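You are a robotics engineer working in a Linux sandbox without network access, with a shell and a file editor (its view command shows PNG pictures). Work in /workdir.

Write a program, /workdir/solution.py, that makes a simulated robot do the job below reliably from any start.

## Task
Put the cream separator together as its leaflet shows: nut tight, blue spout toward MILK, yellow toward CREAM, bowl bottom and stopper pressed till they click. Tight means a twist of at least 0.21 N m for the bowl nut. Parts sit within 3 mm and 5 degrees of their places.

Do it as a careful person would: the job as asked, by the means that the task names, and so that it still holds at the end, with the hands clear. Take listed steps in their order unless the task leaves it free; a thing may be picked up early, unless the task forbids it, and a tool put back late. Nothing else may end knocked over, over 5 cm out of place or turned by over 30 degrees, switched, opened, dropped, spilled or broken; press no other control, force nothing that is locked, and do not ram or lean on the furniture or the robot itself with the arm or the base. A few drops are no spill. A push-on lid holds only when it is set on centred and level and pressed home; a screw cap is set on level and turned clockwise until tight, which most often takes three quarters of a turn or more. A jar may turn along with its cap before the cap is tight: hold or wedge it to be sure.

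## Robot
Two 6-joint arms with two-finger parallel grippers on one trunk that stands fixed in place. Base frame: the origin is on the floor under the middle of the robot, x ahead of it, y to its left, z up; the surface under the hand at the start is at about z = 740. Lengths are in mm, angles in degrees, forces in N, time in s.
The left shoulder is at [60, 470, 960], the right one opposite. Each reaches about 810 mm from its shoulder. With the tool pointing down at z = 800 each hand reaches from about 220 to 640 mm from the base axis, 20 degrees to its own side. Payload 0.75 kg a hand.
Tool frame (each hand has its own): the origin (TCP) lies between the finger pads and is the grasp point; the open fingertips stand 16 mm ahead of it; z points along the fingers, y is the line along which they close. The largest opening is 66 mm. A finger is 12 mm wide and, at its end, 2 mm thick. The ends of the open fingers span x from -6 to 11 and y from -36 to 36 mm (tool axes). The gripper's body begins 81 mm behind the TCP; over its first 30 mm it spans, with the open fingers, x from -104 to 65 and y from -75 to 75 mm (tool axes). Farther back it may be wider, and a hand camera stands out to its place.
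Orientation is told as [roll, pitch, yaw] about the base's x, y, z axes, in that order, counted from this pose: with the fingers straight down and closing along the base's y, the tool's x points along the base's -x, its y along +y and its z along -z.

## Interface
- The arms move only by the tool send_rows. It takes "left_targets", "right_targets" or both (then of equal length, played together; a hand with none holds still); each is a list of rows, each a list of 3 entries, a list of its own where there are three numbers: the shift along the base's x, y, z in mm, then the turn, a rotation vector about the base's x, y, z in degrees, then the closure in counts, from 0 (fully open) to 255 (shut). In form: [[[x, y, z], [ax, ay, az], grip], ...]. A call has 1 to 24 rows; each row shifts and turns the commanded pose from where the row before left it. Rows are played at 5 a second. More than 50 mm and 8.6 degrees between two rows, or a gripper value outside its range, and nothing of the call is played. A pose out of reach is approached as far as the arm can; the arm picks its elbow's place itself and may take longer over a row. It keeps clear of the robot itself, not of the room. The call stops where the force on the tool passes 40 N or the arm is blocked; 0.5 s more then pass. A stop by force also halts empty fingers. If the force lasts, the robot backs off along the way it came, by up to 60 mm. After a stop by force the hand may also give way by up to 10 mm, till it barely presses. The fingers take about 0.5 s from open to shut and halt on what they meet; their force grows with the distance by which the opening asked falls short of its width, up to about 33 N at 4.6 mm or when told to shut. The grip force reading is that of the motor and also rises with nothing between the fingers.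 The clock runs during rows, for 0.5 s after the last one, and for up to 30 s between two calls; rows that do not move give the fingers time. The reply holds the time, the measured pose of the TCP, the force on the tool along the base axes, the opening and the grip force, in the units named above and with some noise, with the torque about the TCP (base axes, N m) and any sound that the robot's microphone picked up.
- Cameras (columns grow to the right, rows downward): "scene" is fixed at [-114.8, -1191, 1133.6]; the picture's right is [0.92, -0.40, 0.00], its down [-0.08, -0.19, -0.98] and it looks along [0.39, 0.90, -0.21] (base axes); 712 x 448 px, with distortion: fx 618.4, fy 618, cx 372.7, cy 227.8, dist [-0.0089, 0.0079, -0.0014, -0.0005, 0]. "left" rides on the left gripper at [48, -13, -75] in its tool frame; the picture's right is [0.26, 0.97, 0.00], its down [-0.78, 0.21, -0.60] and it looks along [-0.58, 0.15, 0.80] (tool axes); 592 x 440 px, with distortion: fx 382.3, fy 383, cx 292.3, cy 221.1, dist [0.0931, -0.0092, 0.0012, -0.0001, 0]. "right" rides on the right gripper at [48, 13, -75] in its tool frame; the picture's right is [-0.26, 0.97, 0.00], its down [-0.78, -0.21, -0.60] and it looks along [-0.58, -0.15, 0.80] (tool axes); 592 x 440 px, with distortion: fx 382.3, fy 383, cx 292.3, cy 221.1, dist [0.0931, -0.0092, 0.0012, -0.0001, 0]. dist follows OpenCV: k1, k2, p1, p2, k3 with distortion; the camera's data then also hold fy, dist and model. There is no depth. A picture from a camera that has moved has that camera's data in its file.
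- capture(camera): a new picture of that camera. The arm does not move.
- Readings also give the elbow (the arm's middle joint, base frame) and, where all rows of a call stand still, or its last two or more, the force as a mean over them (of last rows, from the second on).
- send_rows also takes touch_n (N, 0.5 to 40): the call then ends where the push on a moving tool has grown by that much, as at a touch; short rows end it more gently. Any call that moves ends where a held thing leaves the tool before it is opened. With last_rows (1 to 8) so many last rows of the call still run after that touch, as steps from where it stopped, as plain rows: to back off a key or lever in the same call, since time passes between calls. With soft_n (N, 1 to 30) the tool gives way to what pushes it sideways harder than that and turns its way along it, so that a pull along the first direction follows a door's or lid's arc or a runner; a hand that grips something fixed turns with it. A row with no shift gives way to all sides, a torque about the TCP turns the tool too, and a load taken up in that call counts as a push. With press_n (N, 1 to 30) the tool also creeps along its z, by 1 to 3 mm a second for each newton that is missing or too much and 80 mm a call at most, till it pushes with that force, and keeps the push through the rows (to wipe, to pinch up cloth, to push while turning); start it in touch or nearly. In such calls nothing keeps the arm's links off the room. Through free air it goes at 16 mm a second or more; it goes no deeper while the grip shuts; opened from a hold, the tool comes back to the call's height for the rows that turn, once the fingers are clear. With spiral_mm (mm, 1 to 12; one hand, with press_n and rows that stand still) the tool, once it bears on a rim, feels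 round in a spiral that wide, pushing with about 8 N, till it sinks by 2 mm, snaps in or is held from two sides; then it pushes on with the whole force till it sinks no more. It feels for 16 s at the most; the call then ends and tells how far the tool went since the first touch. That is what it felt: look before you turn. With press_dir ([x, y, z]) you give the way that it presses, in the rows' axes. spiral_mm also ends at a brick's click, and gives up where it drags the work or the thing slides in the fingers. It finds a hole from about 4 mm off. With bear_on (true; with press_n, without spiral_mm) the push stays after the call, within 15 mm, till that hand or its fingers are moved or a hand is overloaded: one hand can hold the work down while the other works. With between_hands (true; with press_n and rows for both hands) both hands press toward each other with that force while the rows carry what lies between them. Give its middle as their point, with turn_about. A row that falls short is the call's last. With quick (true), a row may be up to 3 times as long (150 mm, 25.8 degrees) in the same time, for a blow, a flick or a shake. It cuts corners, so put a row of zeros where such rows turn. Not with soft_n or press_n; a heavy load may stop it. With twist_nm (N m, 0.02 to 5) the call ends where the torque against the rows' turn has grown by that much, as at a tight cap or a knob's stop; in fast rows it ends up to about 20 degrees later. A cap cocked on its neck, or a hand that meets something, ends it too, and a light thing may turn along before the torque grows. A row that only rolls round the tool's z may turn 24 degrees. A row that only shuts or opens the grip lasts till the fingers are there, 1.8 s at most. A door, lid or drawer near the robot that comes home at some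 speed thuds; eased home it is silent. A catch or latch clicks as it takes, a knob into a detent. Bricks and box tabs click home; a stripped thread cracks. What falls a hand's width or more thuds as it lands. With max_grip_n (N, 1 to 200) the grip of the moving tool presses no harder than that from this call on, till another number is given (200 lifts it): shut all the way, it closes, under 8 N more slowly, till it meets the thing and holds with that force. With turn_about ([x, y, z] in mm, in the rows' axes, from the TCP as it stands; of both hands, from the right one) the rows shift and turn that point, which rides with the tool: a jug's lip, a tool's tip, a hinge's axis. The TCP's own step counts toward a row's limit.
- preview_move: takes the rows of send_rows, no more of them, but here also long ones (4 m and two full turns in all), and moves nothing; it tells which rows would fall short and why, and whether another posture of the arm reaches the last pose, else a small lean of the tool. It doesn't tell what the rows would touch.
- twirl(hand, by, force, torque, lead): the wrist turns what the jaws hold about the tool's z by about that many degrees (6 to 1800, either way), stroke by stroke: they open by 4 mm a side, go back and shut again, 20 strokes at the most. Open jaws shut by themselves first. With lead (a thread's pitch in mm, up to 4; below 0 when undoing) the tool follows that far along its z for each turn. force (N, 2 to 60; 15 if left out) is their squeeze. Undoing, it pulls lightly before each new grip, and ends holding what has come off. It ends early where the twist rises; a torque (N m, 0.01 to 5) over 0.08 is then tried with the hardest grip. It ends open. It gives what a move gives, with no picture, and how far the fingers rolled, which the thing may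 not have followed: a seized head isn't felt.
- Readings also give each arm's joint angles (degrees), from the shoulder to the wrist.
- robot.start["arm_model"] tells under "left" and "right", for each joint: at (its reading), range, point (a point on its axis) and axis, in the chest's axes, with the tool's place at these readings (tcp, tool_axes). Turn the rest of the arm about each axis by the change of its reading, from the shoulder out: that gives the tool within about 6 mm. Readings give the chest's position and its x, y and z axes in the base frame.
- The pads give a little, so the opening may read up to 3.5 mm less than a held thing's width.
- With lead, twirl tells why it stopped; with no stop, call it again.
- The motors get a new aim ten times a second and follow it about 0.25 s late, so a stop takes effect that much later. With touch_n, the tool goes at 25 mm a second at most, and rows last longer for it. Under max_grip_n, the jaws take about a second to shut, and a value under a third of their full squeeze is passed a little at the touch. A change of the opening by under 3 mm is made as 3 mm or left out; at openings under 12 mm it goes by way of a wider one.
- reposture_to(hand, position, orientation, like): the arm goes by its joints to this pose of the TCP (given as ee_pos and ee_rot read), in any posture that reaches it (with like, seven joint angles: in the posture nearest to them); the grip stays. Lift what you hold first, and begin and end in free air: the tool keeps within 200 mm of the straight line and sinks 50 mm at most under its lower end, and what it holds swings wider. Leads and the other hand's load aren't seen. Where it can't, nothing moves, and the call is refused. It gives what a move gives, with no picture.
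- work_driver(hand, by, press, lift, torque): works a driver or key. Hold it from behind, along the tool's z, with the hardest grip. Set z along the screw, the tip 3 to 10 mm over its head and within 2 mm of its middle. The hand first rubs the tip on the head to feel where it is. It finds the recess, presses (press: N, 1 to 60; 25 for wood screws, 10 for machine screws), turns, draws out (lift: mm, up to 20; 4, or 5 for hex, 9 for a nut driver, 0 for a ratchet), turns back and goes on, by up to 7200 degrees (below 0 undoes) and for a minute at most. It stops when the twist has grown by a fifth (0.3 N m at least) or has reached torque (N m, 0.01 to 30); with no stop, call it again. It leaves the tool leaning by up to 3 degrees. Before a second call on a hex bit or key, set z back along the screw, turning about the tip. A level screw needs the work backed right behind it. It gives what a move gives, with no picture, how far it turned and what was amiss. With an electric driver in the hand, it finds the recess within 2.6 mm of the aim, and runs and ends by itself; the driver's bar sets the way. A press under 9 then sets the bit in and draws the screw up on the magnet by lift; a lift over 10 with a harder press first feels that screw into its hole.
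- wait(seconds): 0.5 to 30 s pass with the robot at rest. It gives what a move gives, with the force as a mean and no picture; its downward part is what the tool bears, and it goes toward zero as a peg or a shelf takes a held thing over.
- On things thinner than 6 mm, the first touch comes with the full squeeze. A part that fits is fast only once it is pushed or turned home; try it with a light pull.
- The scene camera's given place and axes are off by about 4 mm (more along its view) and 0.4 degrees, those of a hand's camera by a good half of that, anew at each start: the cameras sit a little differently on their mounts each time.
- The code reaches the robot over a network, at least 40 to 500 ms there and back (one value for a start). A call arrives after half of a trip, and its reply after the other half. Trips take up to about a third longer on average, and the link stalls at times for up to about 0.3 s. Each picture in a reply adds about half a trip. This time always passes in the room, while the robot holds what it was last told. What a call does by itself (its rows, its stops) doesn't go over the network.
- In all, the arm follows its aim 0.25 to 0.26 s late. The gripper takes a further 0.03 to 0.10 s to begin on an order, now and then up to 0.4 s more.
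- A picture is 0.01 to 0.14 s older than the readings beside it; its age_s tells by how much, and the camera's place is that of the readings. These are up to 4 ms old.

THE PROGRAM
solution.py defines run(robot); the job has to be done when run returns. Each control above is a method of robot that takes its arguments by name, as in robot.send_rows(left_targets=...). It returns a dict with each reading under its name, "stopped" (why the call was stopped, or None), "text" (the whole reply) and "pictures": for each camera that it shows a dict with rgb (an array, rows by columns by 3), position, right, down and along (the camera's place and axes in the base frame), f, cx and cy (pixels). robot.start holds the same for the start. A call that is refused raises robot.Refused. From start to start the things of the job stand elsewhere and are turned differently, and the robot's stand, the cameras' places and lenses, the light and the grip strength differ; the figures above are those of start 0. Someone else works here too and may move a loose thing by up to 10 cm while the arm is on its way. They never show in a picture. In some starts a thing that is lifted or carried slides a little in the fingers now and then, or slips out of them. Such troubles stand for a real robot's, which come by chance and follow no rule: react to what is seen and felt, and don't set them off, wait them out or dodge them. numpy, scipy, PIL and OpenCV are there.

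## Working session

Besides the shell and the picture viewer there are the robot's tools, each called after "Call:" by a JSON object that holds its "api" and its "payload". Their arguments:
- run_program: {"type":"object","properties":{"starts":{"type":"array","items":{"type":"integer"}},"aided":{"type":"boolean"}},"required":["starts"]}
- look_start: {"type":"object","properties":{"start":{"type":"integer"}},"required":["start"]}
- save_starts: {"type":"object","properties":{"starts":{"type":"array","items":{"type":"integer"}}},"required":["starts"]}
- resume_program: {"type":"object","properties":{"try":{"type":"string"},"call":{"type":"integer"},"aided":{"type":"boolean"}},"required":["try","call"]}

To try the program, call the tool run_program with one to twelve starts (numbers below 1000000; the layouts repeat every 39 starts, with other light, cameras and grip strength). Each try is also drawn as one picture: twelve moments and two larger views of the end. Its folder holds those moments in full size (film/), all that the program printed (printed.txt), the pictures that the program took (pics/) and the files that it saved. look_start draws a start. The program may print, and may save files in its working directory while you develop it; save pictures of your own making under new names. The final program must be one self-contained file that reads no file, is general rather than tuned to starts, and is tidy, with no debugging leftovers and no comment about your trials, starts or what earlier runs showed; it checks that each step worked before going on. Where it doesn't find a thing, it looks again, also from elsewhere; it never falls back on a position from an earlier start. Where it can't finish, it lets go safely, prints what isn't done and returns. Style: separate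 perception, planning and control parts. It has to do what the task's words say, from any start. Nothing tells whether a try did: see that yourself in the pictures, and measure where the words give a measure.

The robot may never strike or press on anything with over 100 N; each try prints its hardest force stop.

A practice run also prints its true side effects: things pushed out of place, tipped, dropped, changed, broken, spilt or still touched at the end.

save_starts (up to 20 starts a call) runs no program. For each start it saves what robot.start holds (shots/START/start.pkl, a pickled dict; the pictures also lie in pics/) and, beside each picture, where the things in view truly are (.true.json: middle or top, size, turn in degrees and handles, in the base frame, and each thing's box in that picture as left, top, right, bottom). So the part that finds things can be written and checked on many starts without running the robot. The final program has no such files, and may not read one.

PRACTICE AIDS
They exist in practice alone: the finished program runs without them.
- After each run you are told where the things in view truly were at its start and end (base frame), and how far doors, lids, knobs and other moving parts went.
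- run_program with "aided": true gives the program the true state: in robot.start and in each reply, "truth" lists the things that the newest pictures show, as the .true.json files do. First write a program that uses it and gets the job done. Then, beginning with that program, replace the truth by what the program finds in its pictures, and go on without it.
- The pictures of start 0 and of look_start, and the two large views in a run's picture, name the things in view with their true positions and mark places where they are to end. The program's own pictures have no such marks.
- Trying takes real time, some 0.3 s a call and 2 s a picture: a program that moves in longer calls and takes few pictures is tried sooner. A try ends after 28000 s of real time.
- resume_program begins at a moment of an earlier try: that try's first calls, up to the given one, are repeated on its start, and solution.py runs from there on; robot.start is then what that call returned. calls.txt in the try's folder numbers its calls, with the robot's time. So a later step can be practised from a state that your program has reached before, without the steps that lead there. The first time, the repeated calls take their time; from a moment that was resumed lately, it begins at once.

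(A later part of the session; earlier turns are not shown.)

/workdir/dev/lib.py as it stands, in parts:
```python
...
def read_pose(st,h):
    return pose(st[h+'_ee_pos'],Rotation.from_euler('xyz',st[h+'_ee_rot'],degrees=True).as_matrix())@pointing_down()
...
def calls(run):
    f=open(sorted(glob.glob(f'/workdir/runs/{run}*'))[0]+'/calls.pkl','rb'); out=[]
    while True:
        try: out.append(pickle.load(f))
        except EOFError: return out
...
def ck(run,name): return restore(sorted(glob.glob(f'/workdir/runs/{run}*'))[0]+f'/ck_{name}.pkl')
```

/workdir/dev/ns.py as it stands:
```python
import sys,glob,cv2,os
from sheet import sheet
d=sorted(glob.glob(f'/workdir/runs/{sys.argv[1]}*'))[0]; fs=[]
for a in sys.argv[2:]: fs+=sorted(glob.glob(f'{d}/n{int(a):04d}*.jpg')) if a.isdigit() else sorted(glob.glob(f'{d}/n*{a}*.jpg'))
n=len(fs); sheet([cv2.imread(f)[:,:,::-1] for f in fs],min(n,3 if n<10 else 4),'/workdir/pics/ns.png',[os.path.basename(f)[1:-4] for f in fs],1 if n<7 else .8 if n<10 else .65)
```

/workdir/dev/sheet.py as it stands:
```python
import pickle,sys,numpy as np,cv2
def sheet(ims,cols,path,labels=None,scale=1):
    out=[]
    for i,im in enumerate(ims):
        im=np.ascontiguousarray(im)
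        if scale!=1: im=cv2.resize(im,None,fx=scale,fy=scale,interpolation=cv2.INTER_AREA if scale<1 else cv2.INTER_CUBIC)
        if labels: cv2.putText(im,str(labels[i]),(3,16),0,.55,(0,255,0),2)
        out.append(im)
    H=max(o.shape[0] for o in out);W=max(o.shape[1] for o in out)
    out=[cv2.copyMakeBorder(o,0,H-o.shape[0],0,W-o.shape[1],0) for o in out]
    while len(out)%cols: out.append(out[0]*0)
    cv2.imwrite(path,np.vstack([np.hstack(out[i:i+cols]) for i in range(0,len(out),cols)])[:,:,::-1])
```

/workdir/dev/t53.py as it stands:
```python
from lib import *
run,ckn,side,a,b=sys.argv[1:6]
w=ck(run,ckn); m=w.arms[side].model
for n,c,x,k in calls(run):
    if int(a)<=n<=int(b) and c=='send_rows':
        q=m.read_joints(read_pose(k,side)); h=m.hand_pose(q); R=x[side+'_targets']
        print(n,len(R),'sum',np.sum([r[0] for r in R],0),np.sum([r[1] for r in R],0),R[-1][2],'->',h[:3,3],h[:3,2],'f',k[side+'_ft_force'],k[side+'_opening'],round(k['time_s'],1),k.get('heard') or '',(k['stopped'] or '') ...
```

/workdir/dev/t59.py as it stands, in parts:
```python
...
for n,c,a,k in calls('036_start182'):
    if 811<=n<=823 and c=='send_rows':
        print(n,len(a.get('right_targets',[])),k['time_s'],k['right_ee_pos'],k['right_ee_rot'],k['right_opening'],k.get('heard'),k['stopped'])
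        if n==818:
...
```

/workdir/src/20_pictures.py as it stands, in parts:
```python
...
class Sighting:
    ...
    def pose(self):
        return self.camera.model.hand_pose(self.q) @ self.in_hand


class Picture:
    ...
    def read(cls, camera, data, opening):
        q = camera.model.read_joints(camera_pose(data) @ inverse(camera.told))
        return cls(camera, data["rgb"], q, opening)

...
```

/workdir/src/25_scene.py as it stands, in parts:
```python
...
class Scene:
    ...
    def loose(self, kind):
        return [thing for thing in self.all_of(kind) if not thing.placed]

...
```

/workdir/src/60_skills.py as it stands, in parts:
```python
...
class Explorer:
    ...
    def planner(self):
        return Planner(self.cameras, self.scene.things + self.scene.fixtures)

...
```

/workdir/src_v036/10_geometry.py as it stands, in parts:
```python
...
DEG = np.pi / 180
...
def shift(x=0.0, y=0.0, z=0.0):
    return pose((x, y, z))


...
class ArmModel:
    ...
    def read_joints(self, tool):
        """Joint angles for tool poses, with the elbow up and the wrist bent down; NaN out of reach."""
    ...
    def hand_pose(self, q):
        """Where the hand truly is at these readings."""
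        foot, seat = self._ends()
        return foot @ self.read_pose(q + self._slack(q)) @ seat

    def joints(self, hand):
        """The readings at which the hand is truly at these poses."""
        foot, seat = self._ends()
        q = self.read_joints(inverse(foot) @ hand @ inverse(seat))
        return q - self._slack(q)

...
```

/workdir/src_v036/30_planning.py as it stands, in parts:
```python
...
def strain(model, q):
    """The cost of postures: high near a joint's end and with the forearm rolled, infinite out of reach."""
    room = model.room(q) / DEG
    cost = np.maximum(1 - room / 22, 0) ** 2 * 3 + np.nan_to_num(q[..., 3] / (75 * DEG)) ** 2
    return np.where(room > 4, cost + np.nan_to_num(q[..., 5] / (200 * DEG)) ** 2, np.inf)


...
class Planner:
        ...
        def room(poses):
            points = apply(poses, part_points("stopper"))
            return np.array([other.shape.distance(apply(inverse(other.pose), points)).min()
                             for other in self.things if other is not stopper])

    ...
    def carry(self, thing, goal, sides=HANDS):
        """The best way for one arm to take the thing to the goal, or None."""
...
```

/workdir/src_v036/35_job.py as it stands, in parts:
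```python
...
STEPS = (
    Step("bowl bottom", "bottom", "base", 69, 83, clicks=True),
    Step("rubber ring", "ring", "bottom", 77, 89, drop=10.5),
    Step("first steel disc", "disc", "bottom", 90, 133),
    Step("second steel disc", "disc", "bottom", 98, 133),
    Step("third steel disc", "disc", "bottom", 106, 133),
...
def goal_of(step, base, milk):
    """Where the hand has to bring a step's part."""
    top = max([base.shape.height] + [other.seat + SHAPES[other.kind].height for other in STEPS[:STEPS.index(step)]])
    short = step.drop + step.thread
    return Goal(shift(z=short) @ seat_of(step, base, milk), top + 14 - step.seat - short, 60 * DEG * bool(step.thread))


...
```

Call:
{"api": "run_program", "payload": {"starts": [195,196,197,198,199,200,201,202,204,205,206,207]}}

```text
start 195: the program ran to its end; ended at 1537 s after 821 calls; force stops 0; side effects: none; picture: runs/037_start195/film.png
truly, at the start (base frame, mm): rubber ring middle [272.0, 305.0, 751.0], turned -81.0 degrees; steel disc middle [456.0, 379.0, 751.0], turned 152.0 degrees; steel disc middle [385.0, 261.0, 751.0], turned -90.0 degrees; steel disc middle [636.0, 286.0, 751.0], turned 32.0 degrees; brass top disc middle [496.0, 257.0, 751.0], turned 28.0 degrees; bowl hood middle [540.0, 8.0, 772.0], turned -6.0 degrees; blue milk spout middle [279.0, -182.0, 772.0], turned 94.0 degrees; yellow cream spout middle [489.0, -175.0, 766.0], turned -7.0 degrees; float chamber middle [286.0, -364.0, 759.0], turned -61.0 degrees; orange float middle [630.0, -311.0, 752.0], turned -43.0 degrees; milk can middle [468.0, -335.0, 779.0], turned -80.0 degrees; bowl bottom middle [400.0, 118.0, 786.0], turned -177.0 degrees; bowl nut middle [253.0, 65.0, 747.0],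 turned 67.0 degrees; can stopper middle [448.0, -88.0, 750.0], turned -121.0 degrees; stopper holder middle [260.0, 0.0, 751.0], turned -90.0 degrees; ring rest middle [272.0, 305.0, 744.0], turned -81.0 degrees
truly, at the end (base frame, mm): blue milk spout middle [419.0, 24.0, 830.0], turned -89.0 degrees; yellow cream spout middle [420.0, -25.0, 882.0], turned -90.0 degrees; float chamber middle [420.0, -1.0, 921.0], turned 119.0 degrees; milk can middle [419.0, 0.0, 968.0], turned -18.0 degrees; can stopper middle [419.0, 0.0, 987.0], turned -109.0 degrees; ring rest middle [271.0, 305.0, 744.0], turned -81.0 degrees
bowl nut: the part doesn't show in its seat
milk can: the part stands askew in its seat
The separator is put together.

start 196: the program ran to its end; ended at 1718 s after 1036 calls; force stops 0; side effects: none; picture: runs/037_start196/film.png
truly, at the start (base frame, mm): rubber ring middle [291.0, 261.0, 751.0], turned -113.0 degrees; steel disc middle [389.0, 78.0, 751.0], turned -94.0 degrees; steel disc middle [441.0, 229.0, 751.0], turned -64.0 degrees; steel disc middle [450.0, 368.0, 751.0], turned -52.0 degrees; brass top disc middle [563.0, 320.0, 751.0], turned -23.0 degrees; bowl hood middle [554.0, 161.0, 772.0], turned -99.0 degrees; blue milk spout middle [288.0, -218.0, 772.0], turned 87.0 degrees; yellow cream spout middle [474.0, -184.0, 766.0], turned -88.0 degrees; float chamber middle [307.0, -399.0, 759.0], turned 69.0 degrees; orange float middle [581.0, -224.0, 752.0], turned -99.0 degrees; milk can middle [624.0, -383.0, 779.0], turned 136.0 degrees; bowl bottom middle [280.0, 82.0, 786.0], turned -90.0 degrees; bowl nut middle [358.0, 9.0, 747.0], turned 97.0 degrees; can stopper middle [564.0,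 -46.0, 751.0], turned -63.0 degrees; stopper holder middle [260.0, -50.0, 751.0], turned -90.0 degrees; ring rest middle [291.0, 261.0, 744.0], turned -113.0 degrees
truly, at the end (base frame, mm): bowl hood middle [419.0, -50.0, 854.0], turned -127.0 degrees; blue milk spout middle [422.0, -25.0, 830.0], turned -94.0 degrees; yellow cream spout middle [399.0, -93.0, 866.0], turned -87.0 degrees; float chamber middle [307.0, -399.0, 759.0], turned 69.0 degrees; orange float middle [581.0, -224.0, 752.0], turned -99.0 degrees; milk can middle [624.0, -383.0, 779.0], turned 136.0 degrees; bowl nut middle [420.0, -50.0, 894.0], turned 126.0 degrees; can stopper middle [381.0, -307.0, 751.0], turned 57.0 degrees; ring rest middle [291.0, 261.0, 744.0], turned -113.0 degrees
bowl hood: the left arm: stopped in row 7 (left hand): the held thing left the tool; the commanded pose is now the measured one
bowl hood: the left arm: stopped in row 6 (left hand): the held thing left the tool; the commanded pose is now the measured one
blue spout: the right arm: stopped in row 3 (right hand): the held thing left the tool; the commanded pose is now the measured one
blue spout: the part stands askew in its seat
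yellow spout: the right arm: stopped in row 3 (right hand): the held thing left the tool; the commanded pose is now the measured one
yellow spout: the part isn't to be seen
yellow spout: the part isn't to be seen
yellow spout: the part isn't to be seen
yellow spout: the part isn't to be seen
yellow spout: the part isn't to be seen
yellow spout: the part isn't to be seen
yellow spout: the part isn't to be seen
yellow spout: the part isn't to be seen
yellow spout: the part isn't to be seen
gave up on the yellow spout
Not done: yellow spout, float chamber, float, milk can, stopper, last check

start 197: the program ran to its end; ended at 1237 s after 881 calls; force stops 0; side effects: none; picture: runs/037_start197/film.png
truly, at the start (base frame, mm): rubber ring middle [309.0, 154.0, 751.0], turned -93.0 degrees; steel disc middle [401.0, 23.0, 751.0], turned -96.0 degrees; steel disc middle [561.0, 125.0, 751.0], turned 25.0 degrees; steel disc middle [671.0, 224.0, 751.0], turned -91.0 degrees; brass top disc middle [452.0, 188.0, 751.0], turned -172.0 degrees; bowl hood middle [519.0, -19.0, 772.0], turned -90.0 degrees; blue milk spout middle [280.0, -347.0, 772.0], turned 97.0 degrees; yellow cream spout middle [421.0, -337.0, 766.0], turned -92.0 degrees; float chamber middle [425.0, -499.0, 759.0], turned -94.0 degrees; orange float middle [543.0, -414.0, 752.0], turned -50.0 degrees; milk can middle [693.0, -480.0, 779.0], turned -77.0 degrees; bowl bottom middle [302.0, -56.0, 786.0], turned -95.0 degrees; bowl nut middle [559.0, -160.0, 747.0], turned -56.0 degrees; can stopper middle [280.0, -215.0, 750.0], turned -123.0 degrees; ring rest middle [309.0, 154.0, 744.0], turned -93.0 degrees; stopper holder middle [260.0, -150.0, 751.0], turned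 -90.0 degrees
truly, at the end (base frame, mm): blue milk spout middle [420.0, -126.0, 830.0], turned -90.0 degrees; yellow cream spout middle [419.0, -174.0, 882.0], turned -90.0 degrees; float chamber middle [420.0, -151.0, 921.0], turned -44.0 degrees; milk can middle [420.0, -150.0, 968.0], turned -35.0 degrees; can stopper middle [420.0, -150.0, 987.0], turned 157.0 degrees
bowl nut: the right arm: stopped in row 4 (right hand): the held thing left the tool; the commanded pose is now the measured one
blue spout: the right arm: stopped in row 4 (right hand): the held thing left the tool; the commanded pose is now the measured one
yellow spout: the fingers closed to 0.0 mm
The separator is put together.

start 198: the program ran to its end; ended at 1943 s after 1142 calls; force stops 0; side effects: none; picture: runs/037_start198/film.png
truly, at the start (base frame, mm): rubber ring middle [306.0, 145.0, 751.0], turned -108.0 degrees; steel disc middle [559.0, -82.0, 751.0], turned 100.0 degrees; steel disc middle [288.0, 297.0, 751.0], turned 119.0 degrees; steel disc middle [433.0, 154.0, 751.0], turned -59.0 degrees; brass top disc middle [495.0, 264.0, 751.0], turned -112.0 degrees; bowl hood middle [613.0, 190.0, 772.0], turned 123.0 degrees; blue milk spout middle [280.0, -239.0, 772.0], turned 105.0 degrees; yellow cream spout middle [431.0, -261.0, 766.0], turned -94.0 degrees; float chamber middle [383.0, -438.0, 759.0], turned -103.0 degrees; orange float middle [577.0, -191.0, 752.0], turned -70.0 degrees; milk can middle [646.0, -421.0, 779.0], turned 48.0 degrees; bowl bottom middle [324.0, 8.0, 786.0], turned -71.0 degrees; bowl nut middle [476.0, -17.0, 747.0], turned -128.0 degrees; can stopper middle [507.0, 8.0, 750.0], turned 66.0 degrees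; ring rest middle [306.0, 145.0, 744.0], turned -108.0 degrees; stopper holder middle [260.0, -100.0, 751.0], turned -90.0 degrees
truly, at the end (base frame, mm): blue milk spout middle [420.0, -76.0, 830.0], turned -89.0 degrees; yellow cream spout middle [419.0, -125.0, 882.0], turned -89.0 degrees; float chamber middle [419.0, -102.0, 921.0], turned -64.0 degrees; milk can middle [419.0, -102.0, 968.0], turned 88.0 degrees; can stopper middle [420.0, -130.0, 985.0], turned 73.0 degrees
float chamber: the part stands askew in its seat
stopper: the part doesn't show in the hand
stopper: there is no spot to set the part down
stopper: the part isn't to be seen
stopper: the part isn't to be seen
stopper: the part isn't to be seen
stopper: the part isn't to be seen
stopper: the part isn't to be seen
stopper: the part isn't to be seen
stopper: the part isn't to be seen
stopper: the part isn't to be seen
stopper: the part isn't to be seen
gave up on the stopper
Not done: stopper, last check

start 199: the program ran to its end; ended at 1824 s after 1114 calls; force stops 0; side effects: none; picture: runs/037_start199/film.png
truly, at the start (base frame, mm): rubber ring middle [272.0, 205.0, 751.0], turned -83.0 degrees; steel disc middle [618.0, 243.0, 751.0], turned 101.0 degrees; steel disc middle [439.0, -7.0, 751.0], turned 107.0 degrees; steel disc middle [402.0, 134.0, 751.0], turned 111.0 degrees; brass top disc middle [392.0, 232.0, 751.0], turned 101.0 degrees; bowl hood middle [505.0, 143.0, 772.0], turned -91.0 degrees; blue milk spout middle [274.0, -289.0, 772.0], turned 92.0 degrees; yellow cream spout middle [412.0, -251.0, 766.0], turned -84.0 degrees; float chamber middle [358.0, -460.0, 759.0], turned -166.0 degrees; orange float middle [558.0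, -245.0, 752.0], turned -28.0 degrees; milk can middle [516.0, -444.0, 779.0], turned -86.0 degrees; bowl bottom middle [288.0, 61.0, 786.0], turned -89.0 degrees; bowl nut middle [554.0, -165.0, 747.0], turned 100.0 degrees; can stopper middle [336.0, -21.0, 751.0], turned 97.0 degrees; stopper holder middle [260.0, -100.0, 751.0], turned -90.0 degrees; ring rest middle [272.0, 205.0, 744.0], turned -83.0 degrees
truly, at the end (base frame, mm): rubber ring middle [420.0, -100.0, 820.0], turned 175.0 degrees; bowl hood middle [420.0, -100.0, 854.0], turned -131.0 degrees; blue milk spout middle [321.0, -220.0, 786.0], turned -177.0 degrees; yellow cream spout middle [422.0, -248.0, 766.0], turned -80.0 degrees; float chamber middle [358.0, -460.0, 759.0], turned -166.0 degrees; orange float middle [558.0, -245.0, 752.0], turned -28.0 degrees; milk can middle [516.0, -444.0, 779.0], turned -86.0 degrees; bowl bottom middle [420.0, -100.0, 855.0], turned -110.0 degrees; bowl nut middle [420.0, -100.0, 894.0], turned 165.0 degrees; can stopper middle [336.0, -21.0, 751.0], turned 97.0 degrees; ring rest middle [272.0, 205.0, 744.0], turned -84.0 degrees
brass disc: the left arm: stopped in row 6 (left hand): the held thing left the tool; the commanded pose is now the measured one
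brass disc: the right arm: stopped in row 6 (right hand): the held thing left the tool; the commanded pose is now the measured one
bowl nut: the part doesn't go down to its seat
blue spout: the right arm: stopped in row 16 (right hand): the held thing left the tool; the commanded pose is now the measured one
blue spout: the part isn't to be seen
blue spout: the part isn't to be seen
blue spout: the part isn't to be seen
blue spout: the part isn't to be seen
blue spout: the part isn't to be seen
blue spout: the part isn't to be seen
blue spout: the part isn't to be seen
blue spout: the part isn't to be seen
blue spout: the part isn't to be seen
gave up on the blue spout
Not done: blue spout, yellow spout, float chamber, float, milk can, stopper, last check

start 200: the program ran to its end; ended at 870 s after 490 calls; force stops 0; side effects: none; picture: runs/037_start200/film.png
truly, at the start (base frame, mm): rubber ring middle [272.0, 225.0, 751.0], turned -86.0 degrees; steel disc middle [548.0, -48.0, 751.0], turned -29.0 degrees; steel disc middle [259.0, 331.0, 751.0], turned -175.0 degrees; steel disc middle [392.0, 187.0, 751.0], turned -4.0 degrees; brass top disc middle [599.0, 266.0, 751.0], turned 177.0 degrees; bowl hood middle [501.0, 128.0, 772.0], turned -85.0 degrees; blue milk spout middle [290.0, -234.0, 772.0], turned 90.0 degrees; yellow cream spout middle [435.0, -216.0, 766.0], turned -83.0 degrees; float chamber middle [500.0, -405.0, 759.0], turned -170.0 degrees; orange float middle [570.0, -209.0, 752.0], turned 98.0 degrees; milk can middle [683.0, -358.0, 779.0], turned -170.0 degrees; bowl bottom middle [253.0, 98.0, 786.0], turned -92.0 degrees; can stopper middle [378.0, 18.0, 750.0], turned -75.0 degrees; ring rest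 middle [272.0, 225.0, 744.0], turned -86.0 degrees; stopper holder middle [260.0, -50.0, 751.0], turned -90.0 degrees
truly, at the end (base frame, mm): rubber ring middle [420.0, -50.0, 820.0], turned -175.0 degrees; bowl hood middle [421.0, -50.0, 855.0], turned -105.0 degrees; blue milk spout middle [290.0, -234.0, 772.0], turned 90.0 degrees; yellow cream spout middle [435.0, -216.0, 766.0], turned -83.0 degrees; float chamber middle [500.0, -405.0, 759.0], turned -170.0 degrees; orange float middle [570.0, -209.0, 752.0], turned 98.0 degrees; milk can middle [683.0, -358.0, 779.0], turned -170.0 degrees; bowl bottom middle [420.0, -50.0, 855.0], turned -113.0 degrees; bowl nut middle [420.0, -50.0, 904.0], turned 121.0 degrees; can stopper middle [435.0, 285.0, 750.0], turned 161.0 degrees; ring rest middle [272.0, 225.0, 744.0], turned -86.0 degrees
bowl nut: the right arm can't reach there
bowl nut: the right arm can't reach there
bowl nut: the right arm can't reach there
bowl nut: the right arm can't reach there
bowl nut: the right arm can't reach there
bowl nut: the right arm can't reach there
bowl nut: the right arm can't reach there
bowl nut: the right arm can't reach there
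bowl nut: the right arm can't reach there
bowl nut: the right arm can't reach there
bowl nut: the right arm can't reach there
bowl nut: the right arm can't reach there
bowl nut: the right arm can't reach there
bowl nut: the right arm can't reach there
bowl nut: the right arm can't reach there
bowl nut: the right arm can't reach there
bowl nut: the right arm can't reach there
bowl nut: the right arm can't reach there
bowl nut: the right arm can't reach there
gave up on the bowl nut
while standing back: the right arm can't reach there
while standing back: the right arm can't reach there
Not done: bowl nut, blue spout, yellow spout, float chamber, float, milk can, stopper, last check

start 201: the program ran to its end; ended at 920 s after 424 calls; force stops 0; side effects: none; picture: runs/037_start201/film.png
truly, at the start (base frame, mm): rubber ring middle [263.0, 143.0, 751.0], turned -86.0 degrees; steel disc middle [465.0, -23.0, 751.0], turned 85.0 degrees; steel disc middle [383.0, 99.0, 751.0], turned 99.0 degrees; steel disc middle [420.0, 228.0, 751.0], turned 86.0 degrees; brass top disc middle [652.0, 188.0, 751.0], turned 176.0 degrees; bowl hood middle [544.0, 84.0, 772.0], turned 8.0 degrees; blue milk spout middle [268.0, -342.0, 772.0], turned 95.0 degrees; yellow cream spout middle [509.0, -268.0, 766.0], turned 163.0 degrees; float chamber middle [322.0, -511.0, 759.0], turned 80.0 degrees; orange float middle [555.0, -136.0, 752.0], turned -116.0 degrees; milk can middle [545.0, -470.0, 779.0], turned 55.0 degrees; bowl bottom middle [262.0, -11.0, 786.0], turned -98.0 degrees; bowl nut middle [503.0, 229.0, 747.0], turned -159.0 degrees; can stopper middle [299.0, -142.0, 751.0], turned -113.0 degrees; stopper holder middle [260.0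, -150.0, 751.0], turned -90.0 degrees; ring rest middle [263.0, 143.0, 744.0], turned -86.0 degrees
truly, at the end (base frame, mm): rubber ring middle [402.0, -149.0, 822.0], turned -68.0 degrees; steel disc middle [383.0, 99.0, 751.0], turned 99.0 degrees; steel disc middle [420.0, 228.0, 751.0], turned 86.0 degrees; bowl hood middle [544.0, 84.0, 772.0], turned 8.0 degrees; blue milk spout middle [268.0, -342.0, 772.0], turned 95.0 degrees; yellow cream spout middle [509.0, -268.0, 766.0], turned 163.0 degrees; float chamber middle [322.0, -511.0, 759.0], turned 80.0 degrees; orange float middle [555.0, -136.0, 752.0], turned -116.0 degrees; milk can middle [545.0, -470.0, 779.0], turned 55.0 degrees; bowl bottom middle [420.0, -150.0, 855.0], turned -128.0 degrees; bowl nut middle [503.0, 229.0, 747.0], turned -159.0 degrees; can stopper middle [299.0, -142.0, 751.0], turned -113.0 degrees
rubber ring: the right arm: stopped in row 14 (right hand): the held thing left the tool; the commanded pose is now the measured one
rubber ring: the part isn't to be seen
rubber ring: the part isn't to be seen
rubber ring: the part isn't to be seen
rubber ring: the part isn't to be seen
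rubber ring: the part isn't to be seen
rubber ring: the part isn't to be seen
rubber ring: the part isn't to be seen
rubber ring: the part isn't to be seen
rubber ring: the part isn't to be seen
gave up on the rubber ring
Not done: rubber ring, first steel disc, second steel disc, third steel disc, brass disc, bowl hood, bowl nut, blue spout, yellow spout, float chamber, float, milk can, stopper, last check

start 202: the program ran to its end; ended at 1135 s after 765 calls; force stops 0; side effects: none; picture: runs/037_start202/film.png
truly, at the start (base frame, mm): rubber ring middle [305.0, 159.0, 751.0], turned -97.0 degrees; steel disc middle [389.0, 23.0, 751.0], turned 34.0 degrees; steel disc middle [436.0, 121.0, 751.0], turned -89.0 degrees; steel disc middle [431.0, 274.0, 751.0], turned -90.0 degrees; brass top disc middle [556.0, 271.0, 751.0], turned -93.0 degrees; bowl hood middle [545.0, 144.0, 772.0], turned -95.0 degrees; blue milk spout middle [284.0, -279.0, 772.0], turned 99.0 degrees; yellow cream spout middle [430.0, -284.0, 766.0], turned -90.0 degrees; float chamber middle [412.0, -467.0, 759.0], turned 177.0 degrees; orange float middle [555.0, -245.0, 752.0], turned 1.0 degrees; milk can middle [601.0, -457.0, 779.0], turned -135.0 degrees; bowl bottom middle [279.0, 7.0, 786.0], turned -86.0 degrees; bowl nut middle [564.0, -22.0, 747.0], turned 139.0 degrees; can stopper middle [477.0, 7.0, 751.0], turned -135.0 degrees; stopper holder middle [260.0, -100.0, 751.0], turned -90.0 degrees; ring rest middle [305.0, 159.0, 744.0], turned -97.0 degrees
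truly, at the end (base frame, mm): blue milk spout middle [420.0, -77.0, 830.0], turned -90.0 degrees; yellow cream spout middle [420.0, -125.0, 882.0], turned -90.0 degrees; float chamber middle [419.0, -100.0, 921.0], turned -132.0 degrees; milk can middle [420.0, -101.0, 968.0], turned -95.0 degrees; can stopper middle [420.0, -101.0, 987.0], turned 143.0 degrees; ring rest middle [305.0, 159.0, 744.0], turned -97.0 degrees
blue spout: the part isn't where it was
The separator is put together.

start 204: the program ran to its end; ended at 1116 s after 833 calls; force stops 0; side effects: none; picture: runs/037_start204/film.png
truly, at the start (base frame, mm): rubber ring middle [286.0, 217.0, 751.0], turned -98.0 degrees; steel disc middle [490.0, 14.0, 751.0], turned 55.0 degrees; steel disc middle [412.0, 146.0, 751.0], turned -101.0 degrees; steel disc middle [507.0, 287.0, 751.0], turned 16.0 degrees; brass top disc middle [529.0, 145.0, 751.0], turned -87.0 degrees; bowl hood middle [620.0, 271.0, 772.0], turned -3.0 degrees; blue milk spout middle [290.0, -284.0, 772.0], turned 90.0 degrees; yellow cream spout middle [471.0, -292.0, 766.0], turned 5.0 degrees; float chamber middle [298.0, -451.0, 759.0], turned -93.0 degrees; orange float middle [563.0, -94.0, 752.0], turned -157.0 degrees; milk can middle [466.0, -479.0, 779.0], turned 38.0 degrees; bowl bottom middle [345.0, 8.0, 786.0], turned -57.0 degrees; bowl nut middle [514.0, -178.0, 747.0], turned -164.0 degrees; can stopper middle [249.0, -170.0, 750.0], turned 173.0 degrees; stopper holder middle [260.0, -100.0, 751.0], turned -90.0 degrees; ring rest middle [286.0, 217.0, 744.0], turned -98.0 degrees
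truly, at the end (base frame, mm): blue milk spout middle [420.0, -75.0, 830.0], turned -90.0 degrees; yellow cream spout middle [419.0, -123.0, 882.0], turned -90.0 degrees; float chamber middle [420.0, -99.0, 921.0], turned -54.0 degrees; milk can middle [420.0, -99.0, 968.0], turned 86.0 degrees; can stopper middle [420.0, -99.0, 987.0], turned 175.0 degrees; ring rest middle [286.0, 217.0, 744.0], turned -98.0 degrees
third steel disc: the part isn't where it was
third steel disc: the part isn't where it was
stopper: the part doesn't go down to its seat
The separator is put together.

start 205: the program ran to its end; ended at 1026 s after 699 calls; force stops 0; side effects: none; picture: runs/037_start205/film.png
truly, at the start (base frame, mm): rubber ring middle [303.0, 154.0, 751.0], turned -100.0 degrees; steel disc middle [425.0, 7.0, 751.0], turned 20.0 degrees; steel disc middle [530.0, 33.0, 751.0], turned -14.0 degrees; steel disc middle [278.0, 295.0, 751.0], turned 88.0 degrees; brass top disc middle [413.0, 252.0, 751.0], turned 88.0 degrees; bowl hood middle [539.0, 167.0, 772.0], turned 167.0 degrees; blue milk spout middle [309.0, -274.0, 772.0], turned 101.0 degrees; yellow cream spout middle [496.0, -294.0, 766.0], turned 5.0 degrees; float chamber middle [384.0, -456.0, 759.0], turned 108.0 degrees; orange float middle [556.0, -60.0, 752.0], turned -101.0 degrees; milk can middle [617.0, -451.0, 779.0], turned -12.0 degrees; bowl bottom middle [283.0, 34.0, 786.0], turned 175.0 degrees; bowl nut middle [341.0, -151.0, 747.0], turned 106.0 degrees; can stopper middle [438.0, -200.0, 750.0], turned 83.0 degrees; stopper holder middle [260.0, -100.0, 751.0], turned -90.0 degrees; ring rest middle [303.0, 154.0, 744.0], turned -100.0 degrees
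truly, at the end (base frame, mm): blue milk spout middle [420.0, -77.0, 830.0], turned -90.0 degrees; yellow cream spout middle [421.0, -125.0, 882.0], turned -90.0 degrees; float chamber middle [420.0, -100.0, 921.0], turned 147.0 degrees; milk can middle [420.0, -100.0, 968.0], turned 28.0 degrees; can stopper middle [420.0, -100.0, 987.0], turned -69.0 degrees
The separator is put together.

start 206: the program ran to its end; ended at 1145 s after 783 calls; force stops 0; side effects: none; picture: runs/037_start206/film.png
truly, at the start (base frame, mm): rubber ring middle [287.0, 48.0, 751.0], turned -90.0 degrees; steel disc middle [519.0, -6.0, 751.0], turned -92.0 degrees; steel disc middle [392.0, 49.0, 751.0], turned -88.0 degrees; steel disc middle [332.0, 203.0, 751.0], turned 14.0 degrees; brass top disc middle [639.0, 114.0, 751.0], turned -90.0 degrees; bowl hood middle [464.0, 159.0, 772.0], turned 131.0 degrees; blue milk spout middle [277.0, -376.0, 772.0], turned 86.0 degrees; yellow cream spout middle [425.0, -367.0, 766.0], turned -96.0 degrees; float chamber middle [303.0, -566.0, 759.0], turned -119.0 degrees; orange float middle [534.0, -303.0, 752.0], turned -94.0 degrees; milk can middle [491.0, -555.0, 779.0], turned -98.0 degrees; bowl bottom middle [376.0, -82.0, 786.0], turned -142.0 degrees; bowl nut middle [541.0, -178.0, 747.0], turned -160.0 degrees; can stopper middle [515.0, -123.0, 750.0], turned -84.0 degrees; ring rest middle [287.0, 48.0, 744.0], turned -90.0 degrees; stopper holder middle [260.0, -200.0, 751.0], turned -90.0 degrees
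truly, at the end (base frame, mm): blue milk spout middle [420.0, -176.0, 830.0], turned -89.0 degrees; yellow cream spout middle [420.0, -224.0, 882.0], turned -91.0 degrees; float chamber middle [419.0, -200.0, 921.0], turned -69.0 degrees; milk can middle [419.0, -201.0, 968.0], turned -55.0 degrees; can stopper middle [419.0, -201.0, 987.0], turned -176.0 degrees; stopper holder middle [260.0, -200.0, 751.0], turned -90.0 degrees
bowl nut: the part isn't where it was
blue spout: the right arm: stopped in row 4 (right hand): the held thing left the tool; the commanded pose is now the measured one
The separator is put together.

start 207: the program ran to its end; ended at 1166 s after 767 calls; force stops 1, the hardest at 40 N; side effects: none; picture: runs/037_start207/film.png
truly, at the start (base frame, mm): rubber ring middle [296.0, 105.0, 751.0], turned -119.0 degrees; steel disc middle [649.0, 123.0, 751.0], turned 7.0 degrees; steel disc middle [437.0, 145.0, 751.0], turned -15.0 degrees; steel disc middle [305.0, 239.0, 751.0], turned 97.0 degrees; brass top disc middle [563.0, 195.0, 751.0], turned -91.0 degrees; bowl hood middle [509.0, -71.0, 772.0], turned 48.0 degrees; blue milk spout middle [260.0, -300.0, 772.0], turned 88.0 degrees; yellow cream spout middle [417.0, -304.0, 766.0], turned -85.0 degrees; float chamber middle [272.0, -495.0, 759.0], turned -99.0 degrees; orange float middle [553.0, -350.0, 752.0], turned -150.0 degrees; milk can middle [512.0, -518.0, 779.0], turned 86.0 degrees; bowl bottom middle [352.0, -46.0, 786.0], turned -136.0 degrees; bowl nut middle [664.0, 236.0, 747.0], turned 90.0 degrees; can stopper middle [555.0, -237.0, 750.0], turned -49.0 degrees; ring rest middle [296.0, 105.0, 744.0], turned -119.0 degrees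; stopper holder middle [260.0, -150.0, 751.0], turned -90.0 degrees
truly, at the end (base frame, mm): blue milk spout middle [421.0, -126.0, 830.0], turned -92.0 degrees; yellow cream spout middle [420.0, -173.0, 882.0], turned -90.0 degrees; float chamber middle [420.0, -149.0, 921.0], turned -50.0 degrees; milk can middle [419.0, -150.0, 968.0], turned 135.0 degrees; can stopper middle [419.0, -150.0, 987.0], turned 113.0 degrees
first steel disc: the part isn't where it was
stopper: the right arm: stopped in row 10 (right hand): the held thing left the tool; the commanded pose is now the measured one
The separator is put together.
```

```bash
cd /workdir; sed -n '/==== bowl nut/,$p' runs/037_start200/notes.txt | cut -c1-200 | grep -v "near\|held" | head -40; echo; sed -n '/==== stopper/,$p' runs/037_start198/notes.txt | cut -c1-200 | head -20
```

```text
[379] ==== bowl nut 
[379] plan direct=0.15 relay=False side=right tilt=0.00
[382] before grip there=True fresh=True s=0.67 share=1.00 off=[ 0.1  -0.01 -0.    0.   -0.   -0.  ] votes=0.00
[385] before grip there=True fresh=True s=0.63 share=1.00 off=[ 0.01  0.03  0.01  0.   -0.   -0.  ] votes=0.00
[389] at grip miss=[ 0.63 -1.18 -0.89 -0.19  0.05 -0.18]
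[390] closed miss=[ 0.53 -1.48 -0.99 -0.19  0.05 -0.17] opening=31.10 width=31.60 f=[2.3 1.1 3.5]
[395] down z=168.00 miss=[ 0.31 -0.6  -3.23 -0.42  0.37  0.14] f=[ 5.3  6.4 -1.1]
[397] entry miss=[ 0.21 -0.16 -0.14  0.02 -0.15  0.3 ] f=[3.5 3.7 0. ]
[398] in miss=[ 1.01  0.87  3.49  0.18 -0.42 -0.28] f=[ 0.5 -1.6  4.4]
[402] entry miss=[-0.05  0.16  0.01 -0.03 -0.08 -0.01] f=[ 5.5  5.9 -0.3]
[403] in miss=[-0.08 -0.5   3.42  0.16 -0.21  0.03] f=[-0.6 -1.9  5.7]
[410] entry miss=[ 0.07 -0.63  0.32  0.09  0.05 -0.03] f=[5.3 5.6 0.2]
[411] in miss=[ 0.39 -0.55  3.46  0.   -0.22  0.4 ] f=[-1.2 -1.3  7.7]
[414] entry miss=[ 0.07  0.53  0.94 -0.21 -0.05 -0.26] f=[3.3 5.1 0.7]
[415] in miss=[-0.45  0.19  3.44  0.34 -0.2  -0.29] f=[4.4 5.  1.7]
[421] entry miss=[ 1.29  0.74 -0.55  0.26 -0.06  0.18] f=[-0.1 -0.7 -1.3]
[422] in miss=[ 1.73  0.14  3.49  0.33 -0.37 -0.08] f=[ 2.   2.5 10.9]
[428] entry miss=[0.17 0.89 0.35 0.06 0.1  0.11] f=[-3.9 -5.4 -2.7]
[429] in miss=[ 0.8   2.21 -0.11  0.13 -0.21  0.06] f=[3.1 4.  7.3]
[437] entry miss=[-1.53 -0.82 -0.35 -0.16  0.1  -0.  ] f=[-3.7 -4.5 -2.5]
[438] in miss=[-0.48 -0.27  3.69  0.04 -0.25  0.05] f=[-0.7 -0.2  9.6]
[443] entry miss=[-0.17 -0.53  0.66  0.05 -0.05  0.08] f=[ 5.1  6.1 -0.8]
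[444] in miss=[ 0.16 -0.33  3.68  0.42 -0.3   0.16] f=[5.1 6.7 1.7]
[447] entry miss=[ 1.37  0.18  0.21  0.06  0.06 -0.04] f=[-0.1  0.  -0.6]
[448] in miss=[ 2.21  0.65  3.64  0.34 -0.23  0.12] f=[ 1.6  3.  10.7]
[452] entry miss=[ 0.59  1.64 -0.83 -0.12 -0.02  0.03] f=[ 2.1  1.8 -0.1]
[453] in miss=[ 0.81  2.11  0.19  0.11 -0.23  0.21] f=[7.1 8.  0.3]
[459] TROUBLE why=the right arm can't reach there
[462] TROUBLE why=the right arm can't reach there
[465] TROUBLE why=the right arm can't reach there
[468] TROUBLE why=the right arm can't reach there
[471] TROUBLE why=the right arm can't reach there
[474] TROUBLE why=the right arm can't reach there
[477] TROUBLE why=the right arm can't reach there
[480] TROUBLE why=the right arm can't reach there
[483] TROUBLE why=the right arm can't reach there
[486] TROUBLE why=the right arm can't reach there
[486] FAULT why=Traceback (most recent call last):
  File "solution.py", line 2539, in run
    assembler.do(step)

[726] ==== stopper 
[726] plan direct=5.11 relay=4.14 side=left tilt=65.00
[729] before grip there=True fresh=True s=0.61 share=1.00 off=[-0.01  0.04  0.01  0.    0.    0.01] votes=0.00
[732] before grip there=True fresh=True s=0.60 share=0.86 off=[-0.02  0.01  0.01 -0.   -0.01 -0.01] votes=0.00
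[735] at grip miss=[ 0.26 -0.43 -0.06  0.21  0.03  0.11]
[736] closed miss=[-0.25 -0.96 -0.74  0.12 -0.02 -0.19] opening=18.80 width=18.40 f=[-2.2  2.   1.9]
[738] held scores=[0.3  0.34] moved=[-1.03  0.42  2.09  2.54  1.44 -0.46]
[741] held scores=[0.25 0.33] moved=[-2.66 11.68 -3.53  6.75  1.62  0.02]
[741] TROUBLE why=the part doesn't show in the hand
[744] held scores=[0.26 0.31] moved=[-2.41 11.79 -3.67  6.91  1.39  0.06]
[750] near support=0.24 share=0.98 off=[ 1.5  -1.04  0.05  3.52 -4.31  0.  ]
[750] seated off=None
[752] near support=0.24 share=1.00 off=[-0.92 -1.16  1.02  3.8  -4.68  0.  ]
[752] seated off=None
[756] near support=0.07 share=1.00 off=[-0.58 -2.46 -0.07 -5.23 -4.13  0.  ]
[756] seated off=None
[756] search missing=['stopper'] spot=[ 480. -170.  745.]
[759] searched missing=['stopper']
[759] search missing=['stopper'] spot=[405.   5. 745.]
[762] searched missing=['stopper']
```

```bash
cd /workdir/dev; export OMP_NUM_THREADS=1; cat > t61.py <<'E'
from lib import *
# where slips came: hand path of the stopped call
for d in sorted(glob.glob('/workdir/runs/03[67]_*')):
    run=os.path.basename(d); C=calls(run); L=open(d+'/notes.txt').read().split('\n')
    for n,c,a,k in C:
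        if c=='send_rows' and k['stopped'] and 'left the tool' in k['stopped']:
            s='right' if 'right_targets' in a else 'left'
            step=[l for l in L if '====' in l and int(l[1:l.index(']')])<=n][-1].split('==== ')[1]
            print(run[-3:],step,n,k['stopped'][11:17],'of',len(a[s+'_targets']),np.array(k[s+'_ee_pos'])-[0,0,740],k.get('heard'))
E
python t61.py
```

```text
164 milk can  969 row 7  of 21 [ 624.2 -305.9  206.1] thud
175 third steel disc  242 row 1  of 14 [300.3 -62.7  61.7] None
182 blue spout  614 row 7  of 24 [ 333.1 -248.5  179.5] None
182 blue spout  651 row 4  of 24 [ 344.1 -276.2  148.9] None
182 stopper  818 row 20 of 24 [ 559.3 -293.7  410.7] thud
183 stopper  818 row 11 of 24 [349.4 160.4 175. ] thud
186 blue spout  487 row 4  of 4 [ 283.4 -281.2  101.1] None
191 first steel disc  146 row 4  of 4 [402.9   1.4  58.5] NoneTraceback (most recent call last):
  File "/workdir/dev/t61.py", line 8, in <module>
    step=[l for l in L if '====' in l and int(l[1:l.index(']')])<=n][-1].split('==== ')[1]
                                                  ~~~~~~~^^^^^
ValueError: substring not found
```

```bash
cd /workdir; sed -i "s/step=\[l for l in L if '====' in l/step=[l for l in L if '] ====' in l/" dev/t61.py; (cd dev; python t61.py | tail -16); sed -n '/FAULT/,$p' runs/037_start200/notes.txt | head -20; sed -n '/==== bowl nut/,/TROUBLE/p' runs/037_start200/notes.txt | grep held | cut -c1-150; cd dev; python t53.py 037_start200 step7 right 452 466; cd ..; python dev/ns.py 037_start200 392 394 396 401 427 451
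```

```text
182 stopper  818 row 20 of 24 [ 559.3 -293.7  410.7] thud
183 stopper  818 row 11 of 24 [349.4 160.4 175. ] thud
186 blue spout  487 row 4  of 4 [ 283.4 -281.2  101.1] None
191 first steel disc  146 row 4  of 4 [402.9   1.4  58.5] None
196 bowl hood  271 row 7  of 17 [516.6  27.7 215.6] None
196 bowl hood  306 row 6  of 12 [514.5 -17.9 242. ] thud
196 blue spout  558 row 3  of 3 [394.1 -90.6 153.9] None
196 yellow spout  667 row 3  of 3 [428.2 -99.7 198.2] None
197 bowl nut  379 row 4  of 4 [ 560.6 -165.    45.9] None
197 blue spout  586 row 4  of 4 [ 283.8 -370.3   99.9] None
199 brass disc  318 row 6  of 8 [327.8  91.6  64.4] None
199 brass disc  379 row 6  of 15 [380.4  13.7 189.7] thud
199 blue spout  755 row 16 of 24 [ 357.6 -233.   202.9] None
201 rubber ring  76 row 14 of 14 [ 443.4 -181.6  195.8] thud
206 blue spout  584 row 4  of 4 [ 419.4 -161.5  216.3] None
207 stopper  706 row 10 of 23 [ 536.7 -332.3  252.9] thud, thud
[486] FAULT why=Traceback (most recent call last):
  File "solution.py", line 2539, in run
    assembler.do(step)
    ~~~~~~~~~~~~^^^^^^
  File "solution.py", line 2602, in _do2
    save(self,f'step{STEPS.index(step)}'); note('==== '+step.name); _do(self,step)
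                                                                    ~~~^^^^^^^^^^^
  File "solution.py", line 2450, in do
    raise Trouble(f"gave up on the {step.name}")
<run_path>.Trouble: gave up on the bowl nut

[392] held scores=[0.44 0.41] moved=[ 1.79  0.94 -0.8   0.51 -1.13  0.01]
[394] held scores=[0.58 0.55] moved=[-0.11  0.11  0.01  0.21  0.43 -0.  ]
[396] held scores=[0.61 0.58] moved=[-0.05  0.06 -0.09  0.04  0.16 -0.  ]
[400] held scores=[0.56 0.53] moved=[ 0.02 -0.07  0.14  0.03  0.11 -0.  ]
[405] held scores=[0.61 0.58] moved=[-0.01  0.13 -0.09  0.43 -0.03 -0.  ]
[413] held scores=[0.58 0.55] moved=[ 0.    0.01  0.06  0.21  0.2  -0.  ]
[417] held scores=[0.59 0.56] moved=[-0.03 -0.05  0.1   0.02  0.18 -0.  ]
[424] held scores=[0.58 0.55] moved=[ 0.01  0.07  0.16  0.87  0.08 -0.01]
[431] held scores=[0.57 0.54] moved=[-0.12  0.4  -0.9   1.68  0.06 -0.  ]
[440] held scores=[0.58 0.55] moved=[-0.03  0.07  0.06  0.5   0.13 -0.  ]
[446] held scores=[0.55 0.52] moved=[ 0.02  0.02 -0.03 -0.03 -0.02 -0.  ]
[450] held scores=[0.59 0.57] moved=[-0.01  0.06 -0.08  0.21  0.02  0.  ]
452 1 sum [-1.44 -1.19 -5.79] [-0.61  0.37  0.08] 255 -> [427.19 -54.93 906.89] [ 0.02 -0.1  -0.99] f [2.1, 1.8, -0.1] 31.1 823.8  
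453 3 sum [ 1.6  -0.23  9.6 ] [ 1.57 -0.77 -0.2 ] 255 -> [427.38 -54.43 901.4 ] [ 0.02 -0.09 -1.  ] f [7.1, 8.0, 0.3] 31.3 825.3  
454 1 sum [ -1.86  -0.5  -14.1 ] [-1.26  0.84  0.27] 255 -> [427.44 -54.57 901.32] [ 0.03 -0.09 -1.  ] f [2.9, 2.8, 2.9] 31.3 826.4  
455 8 sum [3.37 2.11 3.14] [ -0.65   1.24 -60.09] 255 -> [424.39 -55.03 901.04] [-0.07 -0.08 -0.99] f [-0.9, -2.5, 0.0] 31.1 828.9  
456 1 sum [ 0.05 -0.54  7.06] [ 0.02 -0.43  0.32] 255 -> [424.39 -55.14 901.04] [-0.07 -0.08 -0.99] f [2.5, 1.9, -2.2] 31.1 829.9  
457 1 sum [0. 0. 0.] [0. 0. 0.] 85 -> [424.81 -55.05 901.15] [-0.07 -0.08 -0.99] f [3.0, 3.4, -0.1] 44.0 831.1  
458 1 sum [0.74 0.72 2.23] [-0.46  0.39  0.09] 85 -> [425.35 -54.44 912.53] [-0.06 -0.07 -1.  ] f [-5.3, -4.4, -1.3] 44.0 832.1  
459 1 sum [0.78 0.6  9.42] [-0.26  0.18  0.18] 85 -> [426.14 -52.95 922.08] [-0.07 -0.08 -0.99] f [-0.8, -2.6, 0.7] 44.0 833.3  
460 1 sum [0.21 0.28 8.01] [ 0.59 -0.46 -0.08] 85 -> [425.92 -53.3  926.98] [-0.06 -0.07 -1.  ] f [-0.5, -0.7, 0.0] 44.0 834.3  
461 1 sum [0. 0. 0.] [0. 0. 0.] 85 -> [425.9  -53.2  927.08] [-0.06 -0.07 -1.  ] f [-0.7, -0.8, 0.3] 44.0 835.3  
462 1 sum [0. 0. 0.] [0. 0. 0.] 85 -> [425.9  -53.2  927.08] [-0.06 -0.07 -1.  ] f [-0.9, -0.5, 0.0] 44.0 836.4  
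463 1 sum [-0.39 -0.4   4.96] [ 0.21 -0.24  0.11] 85 -> [425.28 -53.58 928.96] [-0.07 -0.07 -1.  ] f [-0.8, 0.6, -0.1] 44.0 837.4  
464 1 sum [0. 0. 0.] [0. 0. 0.] 85 -> [425.17 -53.38 929.06] [-0.07 -0.07 -1.  ] f [0.2, 0.0, 0.0] 44.0 838.5  
465 1 sum [0. 0. 0.] [0. 0. 0.] 85 -> [425.16 -53.37 929.16] [-0.07 -0.07 -1.  ] f [0.3, 0.3, -1.6] 44.0 839.5  
466 1 sum [-0.73 -0.23  2.08] [ 0.05  0.09 -0.01] 85 -> [424.95 -53.59 922.18] [-0.07 -0.08 -0.99] f [2.8, 2.6, -1.5] 44.0 840.7  
```

View /workdir/pics/ns.png

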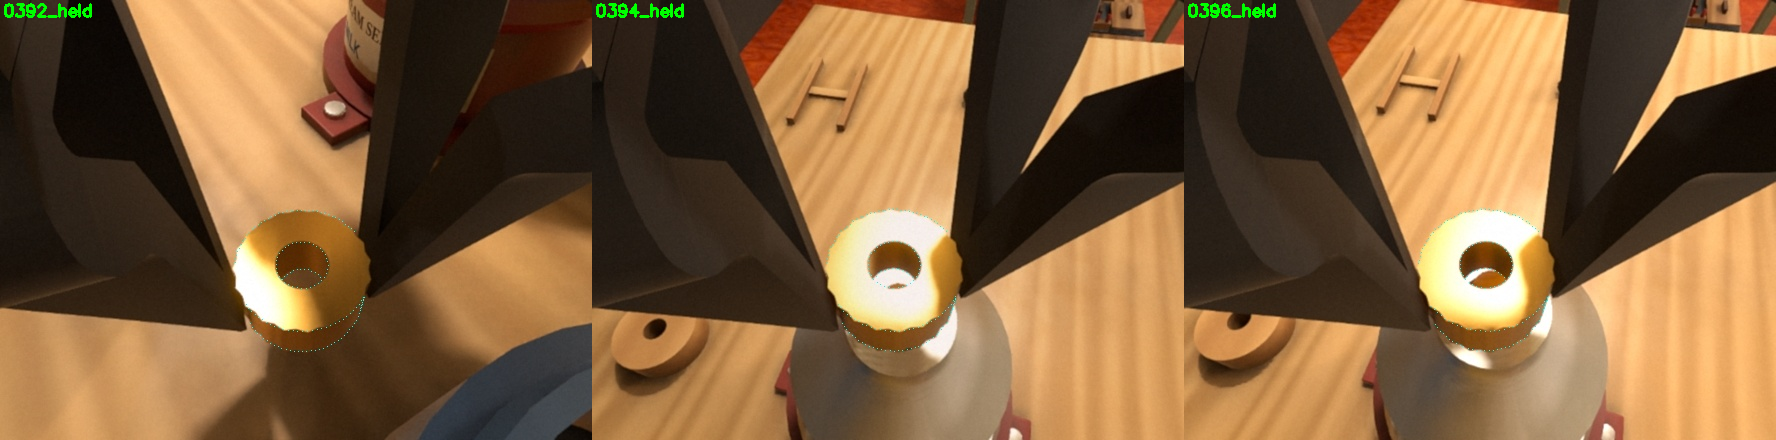

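```bash
cd /workdir/dev; export OMP_NUM_THREADS=1; cat > t62.py <<'E'
from lib import *
w=ck('037_start200','step7'); m=w.cameras['right'].model
print(m.crank/DEG,m.upper,m.fore,m.tool,m.limits.T/DEG); print(m.errors/m.SPREAD)
print([ (t.kind,t.place,len(t.sightings)) for t in w.scene.things if t.placed])
for n,c,a,k in calls('037_start200'):
    if c=='send_rows' and n in(393,397,410,428,452,455,458,459,463):
        q=m.read_joints(read_pose(k,'right')); print(n,q/DEG,m.room(q)/DEG,strain(m,q),m.hand_pose(q)[:3,3],m.hand_pose(q)[:3,2])
step=STEPS[7]; goal=goal_of(step,w.base,w.milk); nut=w.scene.loose('nut')[0]; c=w.planner.carry(nut,goal); print(c.cost,c.side)
h=goal.pose@c.place
for z in (0,17,45): q=m.joints(shift(z=z)@h); print(z,q/DEG,m.room(q)/DEG,(shift(z=z)@h)[:3,3])
E
python t62.py
```

```text
11.228374193469039 305.8154181855454 299.9954999662495 199.72288301544222 [[-175. -104.    2. -175. -105. -175.]
 [ 175.   70.  178.  175.  126.  175.]]
[ 0.01  0.16 -0.08 -0.15  0.41  0.47 -0.09 -0.12 -0.8  -0.23 -0.27 -0.07 -0.43  0.15 -1.12 -1.23 -0.38 -0.09 -0.31  0.04]
[('base', array([425.13, -53.39, 740.  ]), 19), ('bottom', array([425.53, -53.84, 809.03]), 0), ('ring', array([425.53, -53.84, 817.03]), 0), ('disc', array([425.53, -53.84, 830.02]), 0), ('disc', array([425.53, -53.84, 838.01]), 0), ('disc', array([425.53, -53.84, 846.01]), 0), ('disc', array([425.53, -53.84, 854.  ]), 0), ('hood', array([425.53, -53.84, 822.  ]), 0)]
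393 [ 48.64  45.72  43.45   1.27  93.13 -69.93] 24.2249160078737 0.12253818539745516 [426.01 -57.22 915.69] [-0.01 -0.03 -1.  ]
397 [ 49.    45.15  46.22   0.35  90.2  -70.3 ] 24.85101108996588 0.12357523910986981 [426.69 -56.32 906.79] [ 0.01 -0.03 -1.  ]
410 [ 49.04  45.46  45.57   0.18  90.92 -69.95] 24.535484472629427 0.12232822545864992 [426.55 -56.84 907.21] [ 0.01 -0.03 -1.  ]
428 [ 49.54  46.65  43.47  -0.86  92.44 -69.64] 23.353931652086718 0.12138138206899343 [426.66 -55.3  906.99] [ 0.01 -0.05 -1.  ]
452 [ 50.24  49.38  38.52  -2.73  96.45 -69.15] 19.294677257154184 0.16623169303908064 [427.19 -54.93 906.89] [ 0.02 -0.1  -0.99]
455 [ 48.48  53.81  31.2    1.88 101.67 -10.78] 11.966853924076633 0.627481348925654 [424.39 -55.03 901.04] [-0.07 -0.08 -0.99]
458 [ 48.48  54.06  28.47   1.79 103.62 -10.75] 9.241172254598286 1.0124706578808362 [425.35 -54.44 912.53] [-0.06 -0.07 -1.  ]
459 [ 48.46  59.41  16.14   1.94 111.13 -10.67] -3.092121098075067 inf [426.14 -52.95 922.08] [-0.07 -0.08 -0.99]
463 [ 48.47  58.83  15.91   2.   111.65 -10.74] -3.3220791785325896 inf [425.28 -53.58 928.96] [-0.07 -0.07 -1.  ]
0.14698462088511327 right
0 [ 48.77  44.58  48.37   1.77  87.77 -70.24] 25.42441381231475 [425.13 -53.39 900.9 ]
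17 [ 48.77  44.46  45.34   1.77  90.91 -70.25] 25.54251523976961 [425.13 -53.39 917.9 ]
45 [ 48.78  45.04  38.9    1.77  96.77 -70.26] 19.671098472664827 [425.13 -53.39 945.9 ]
```

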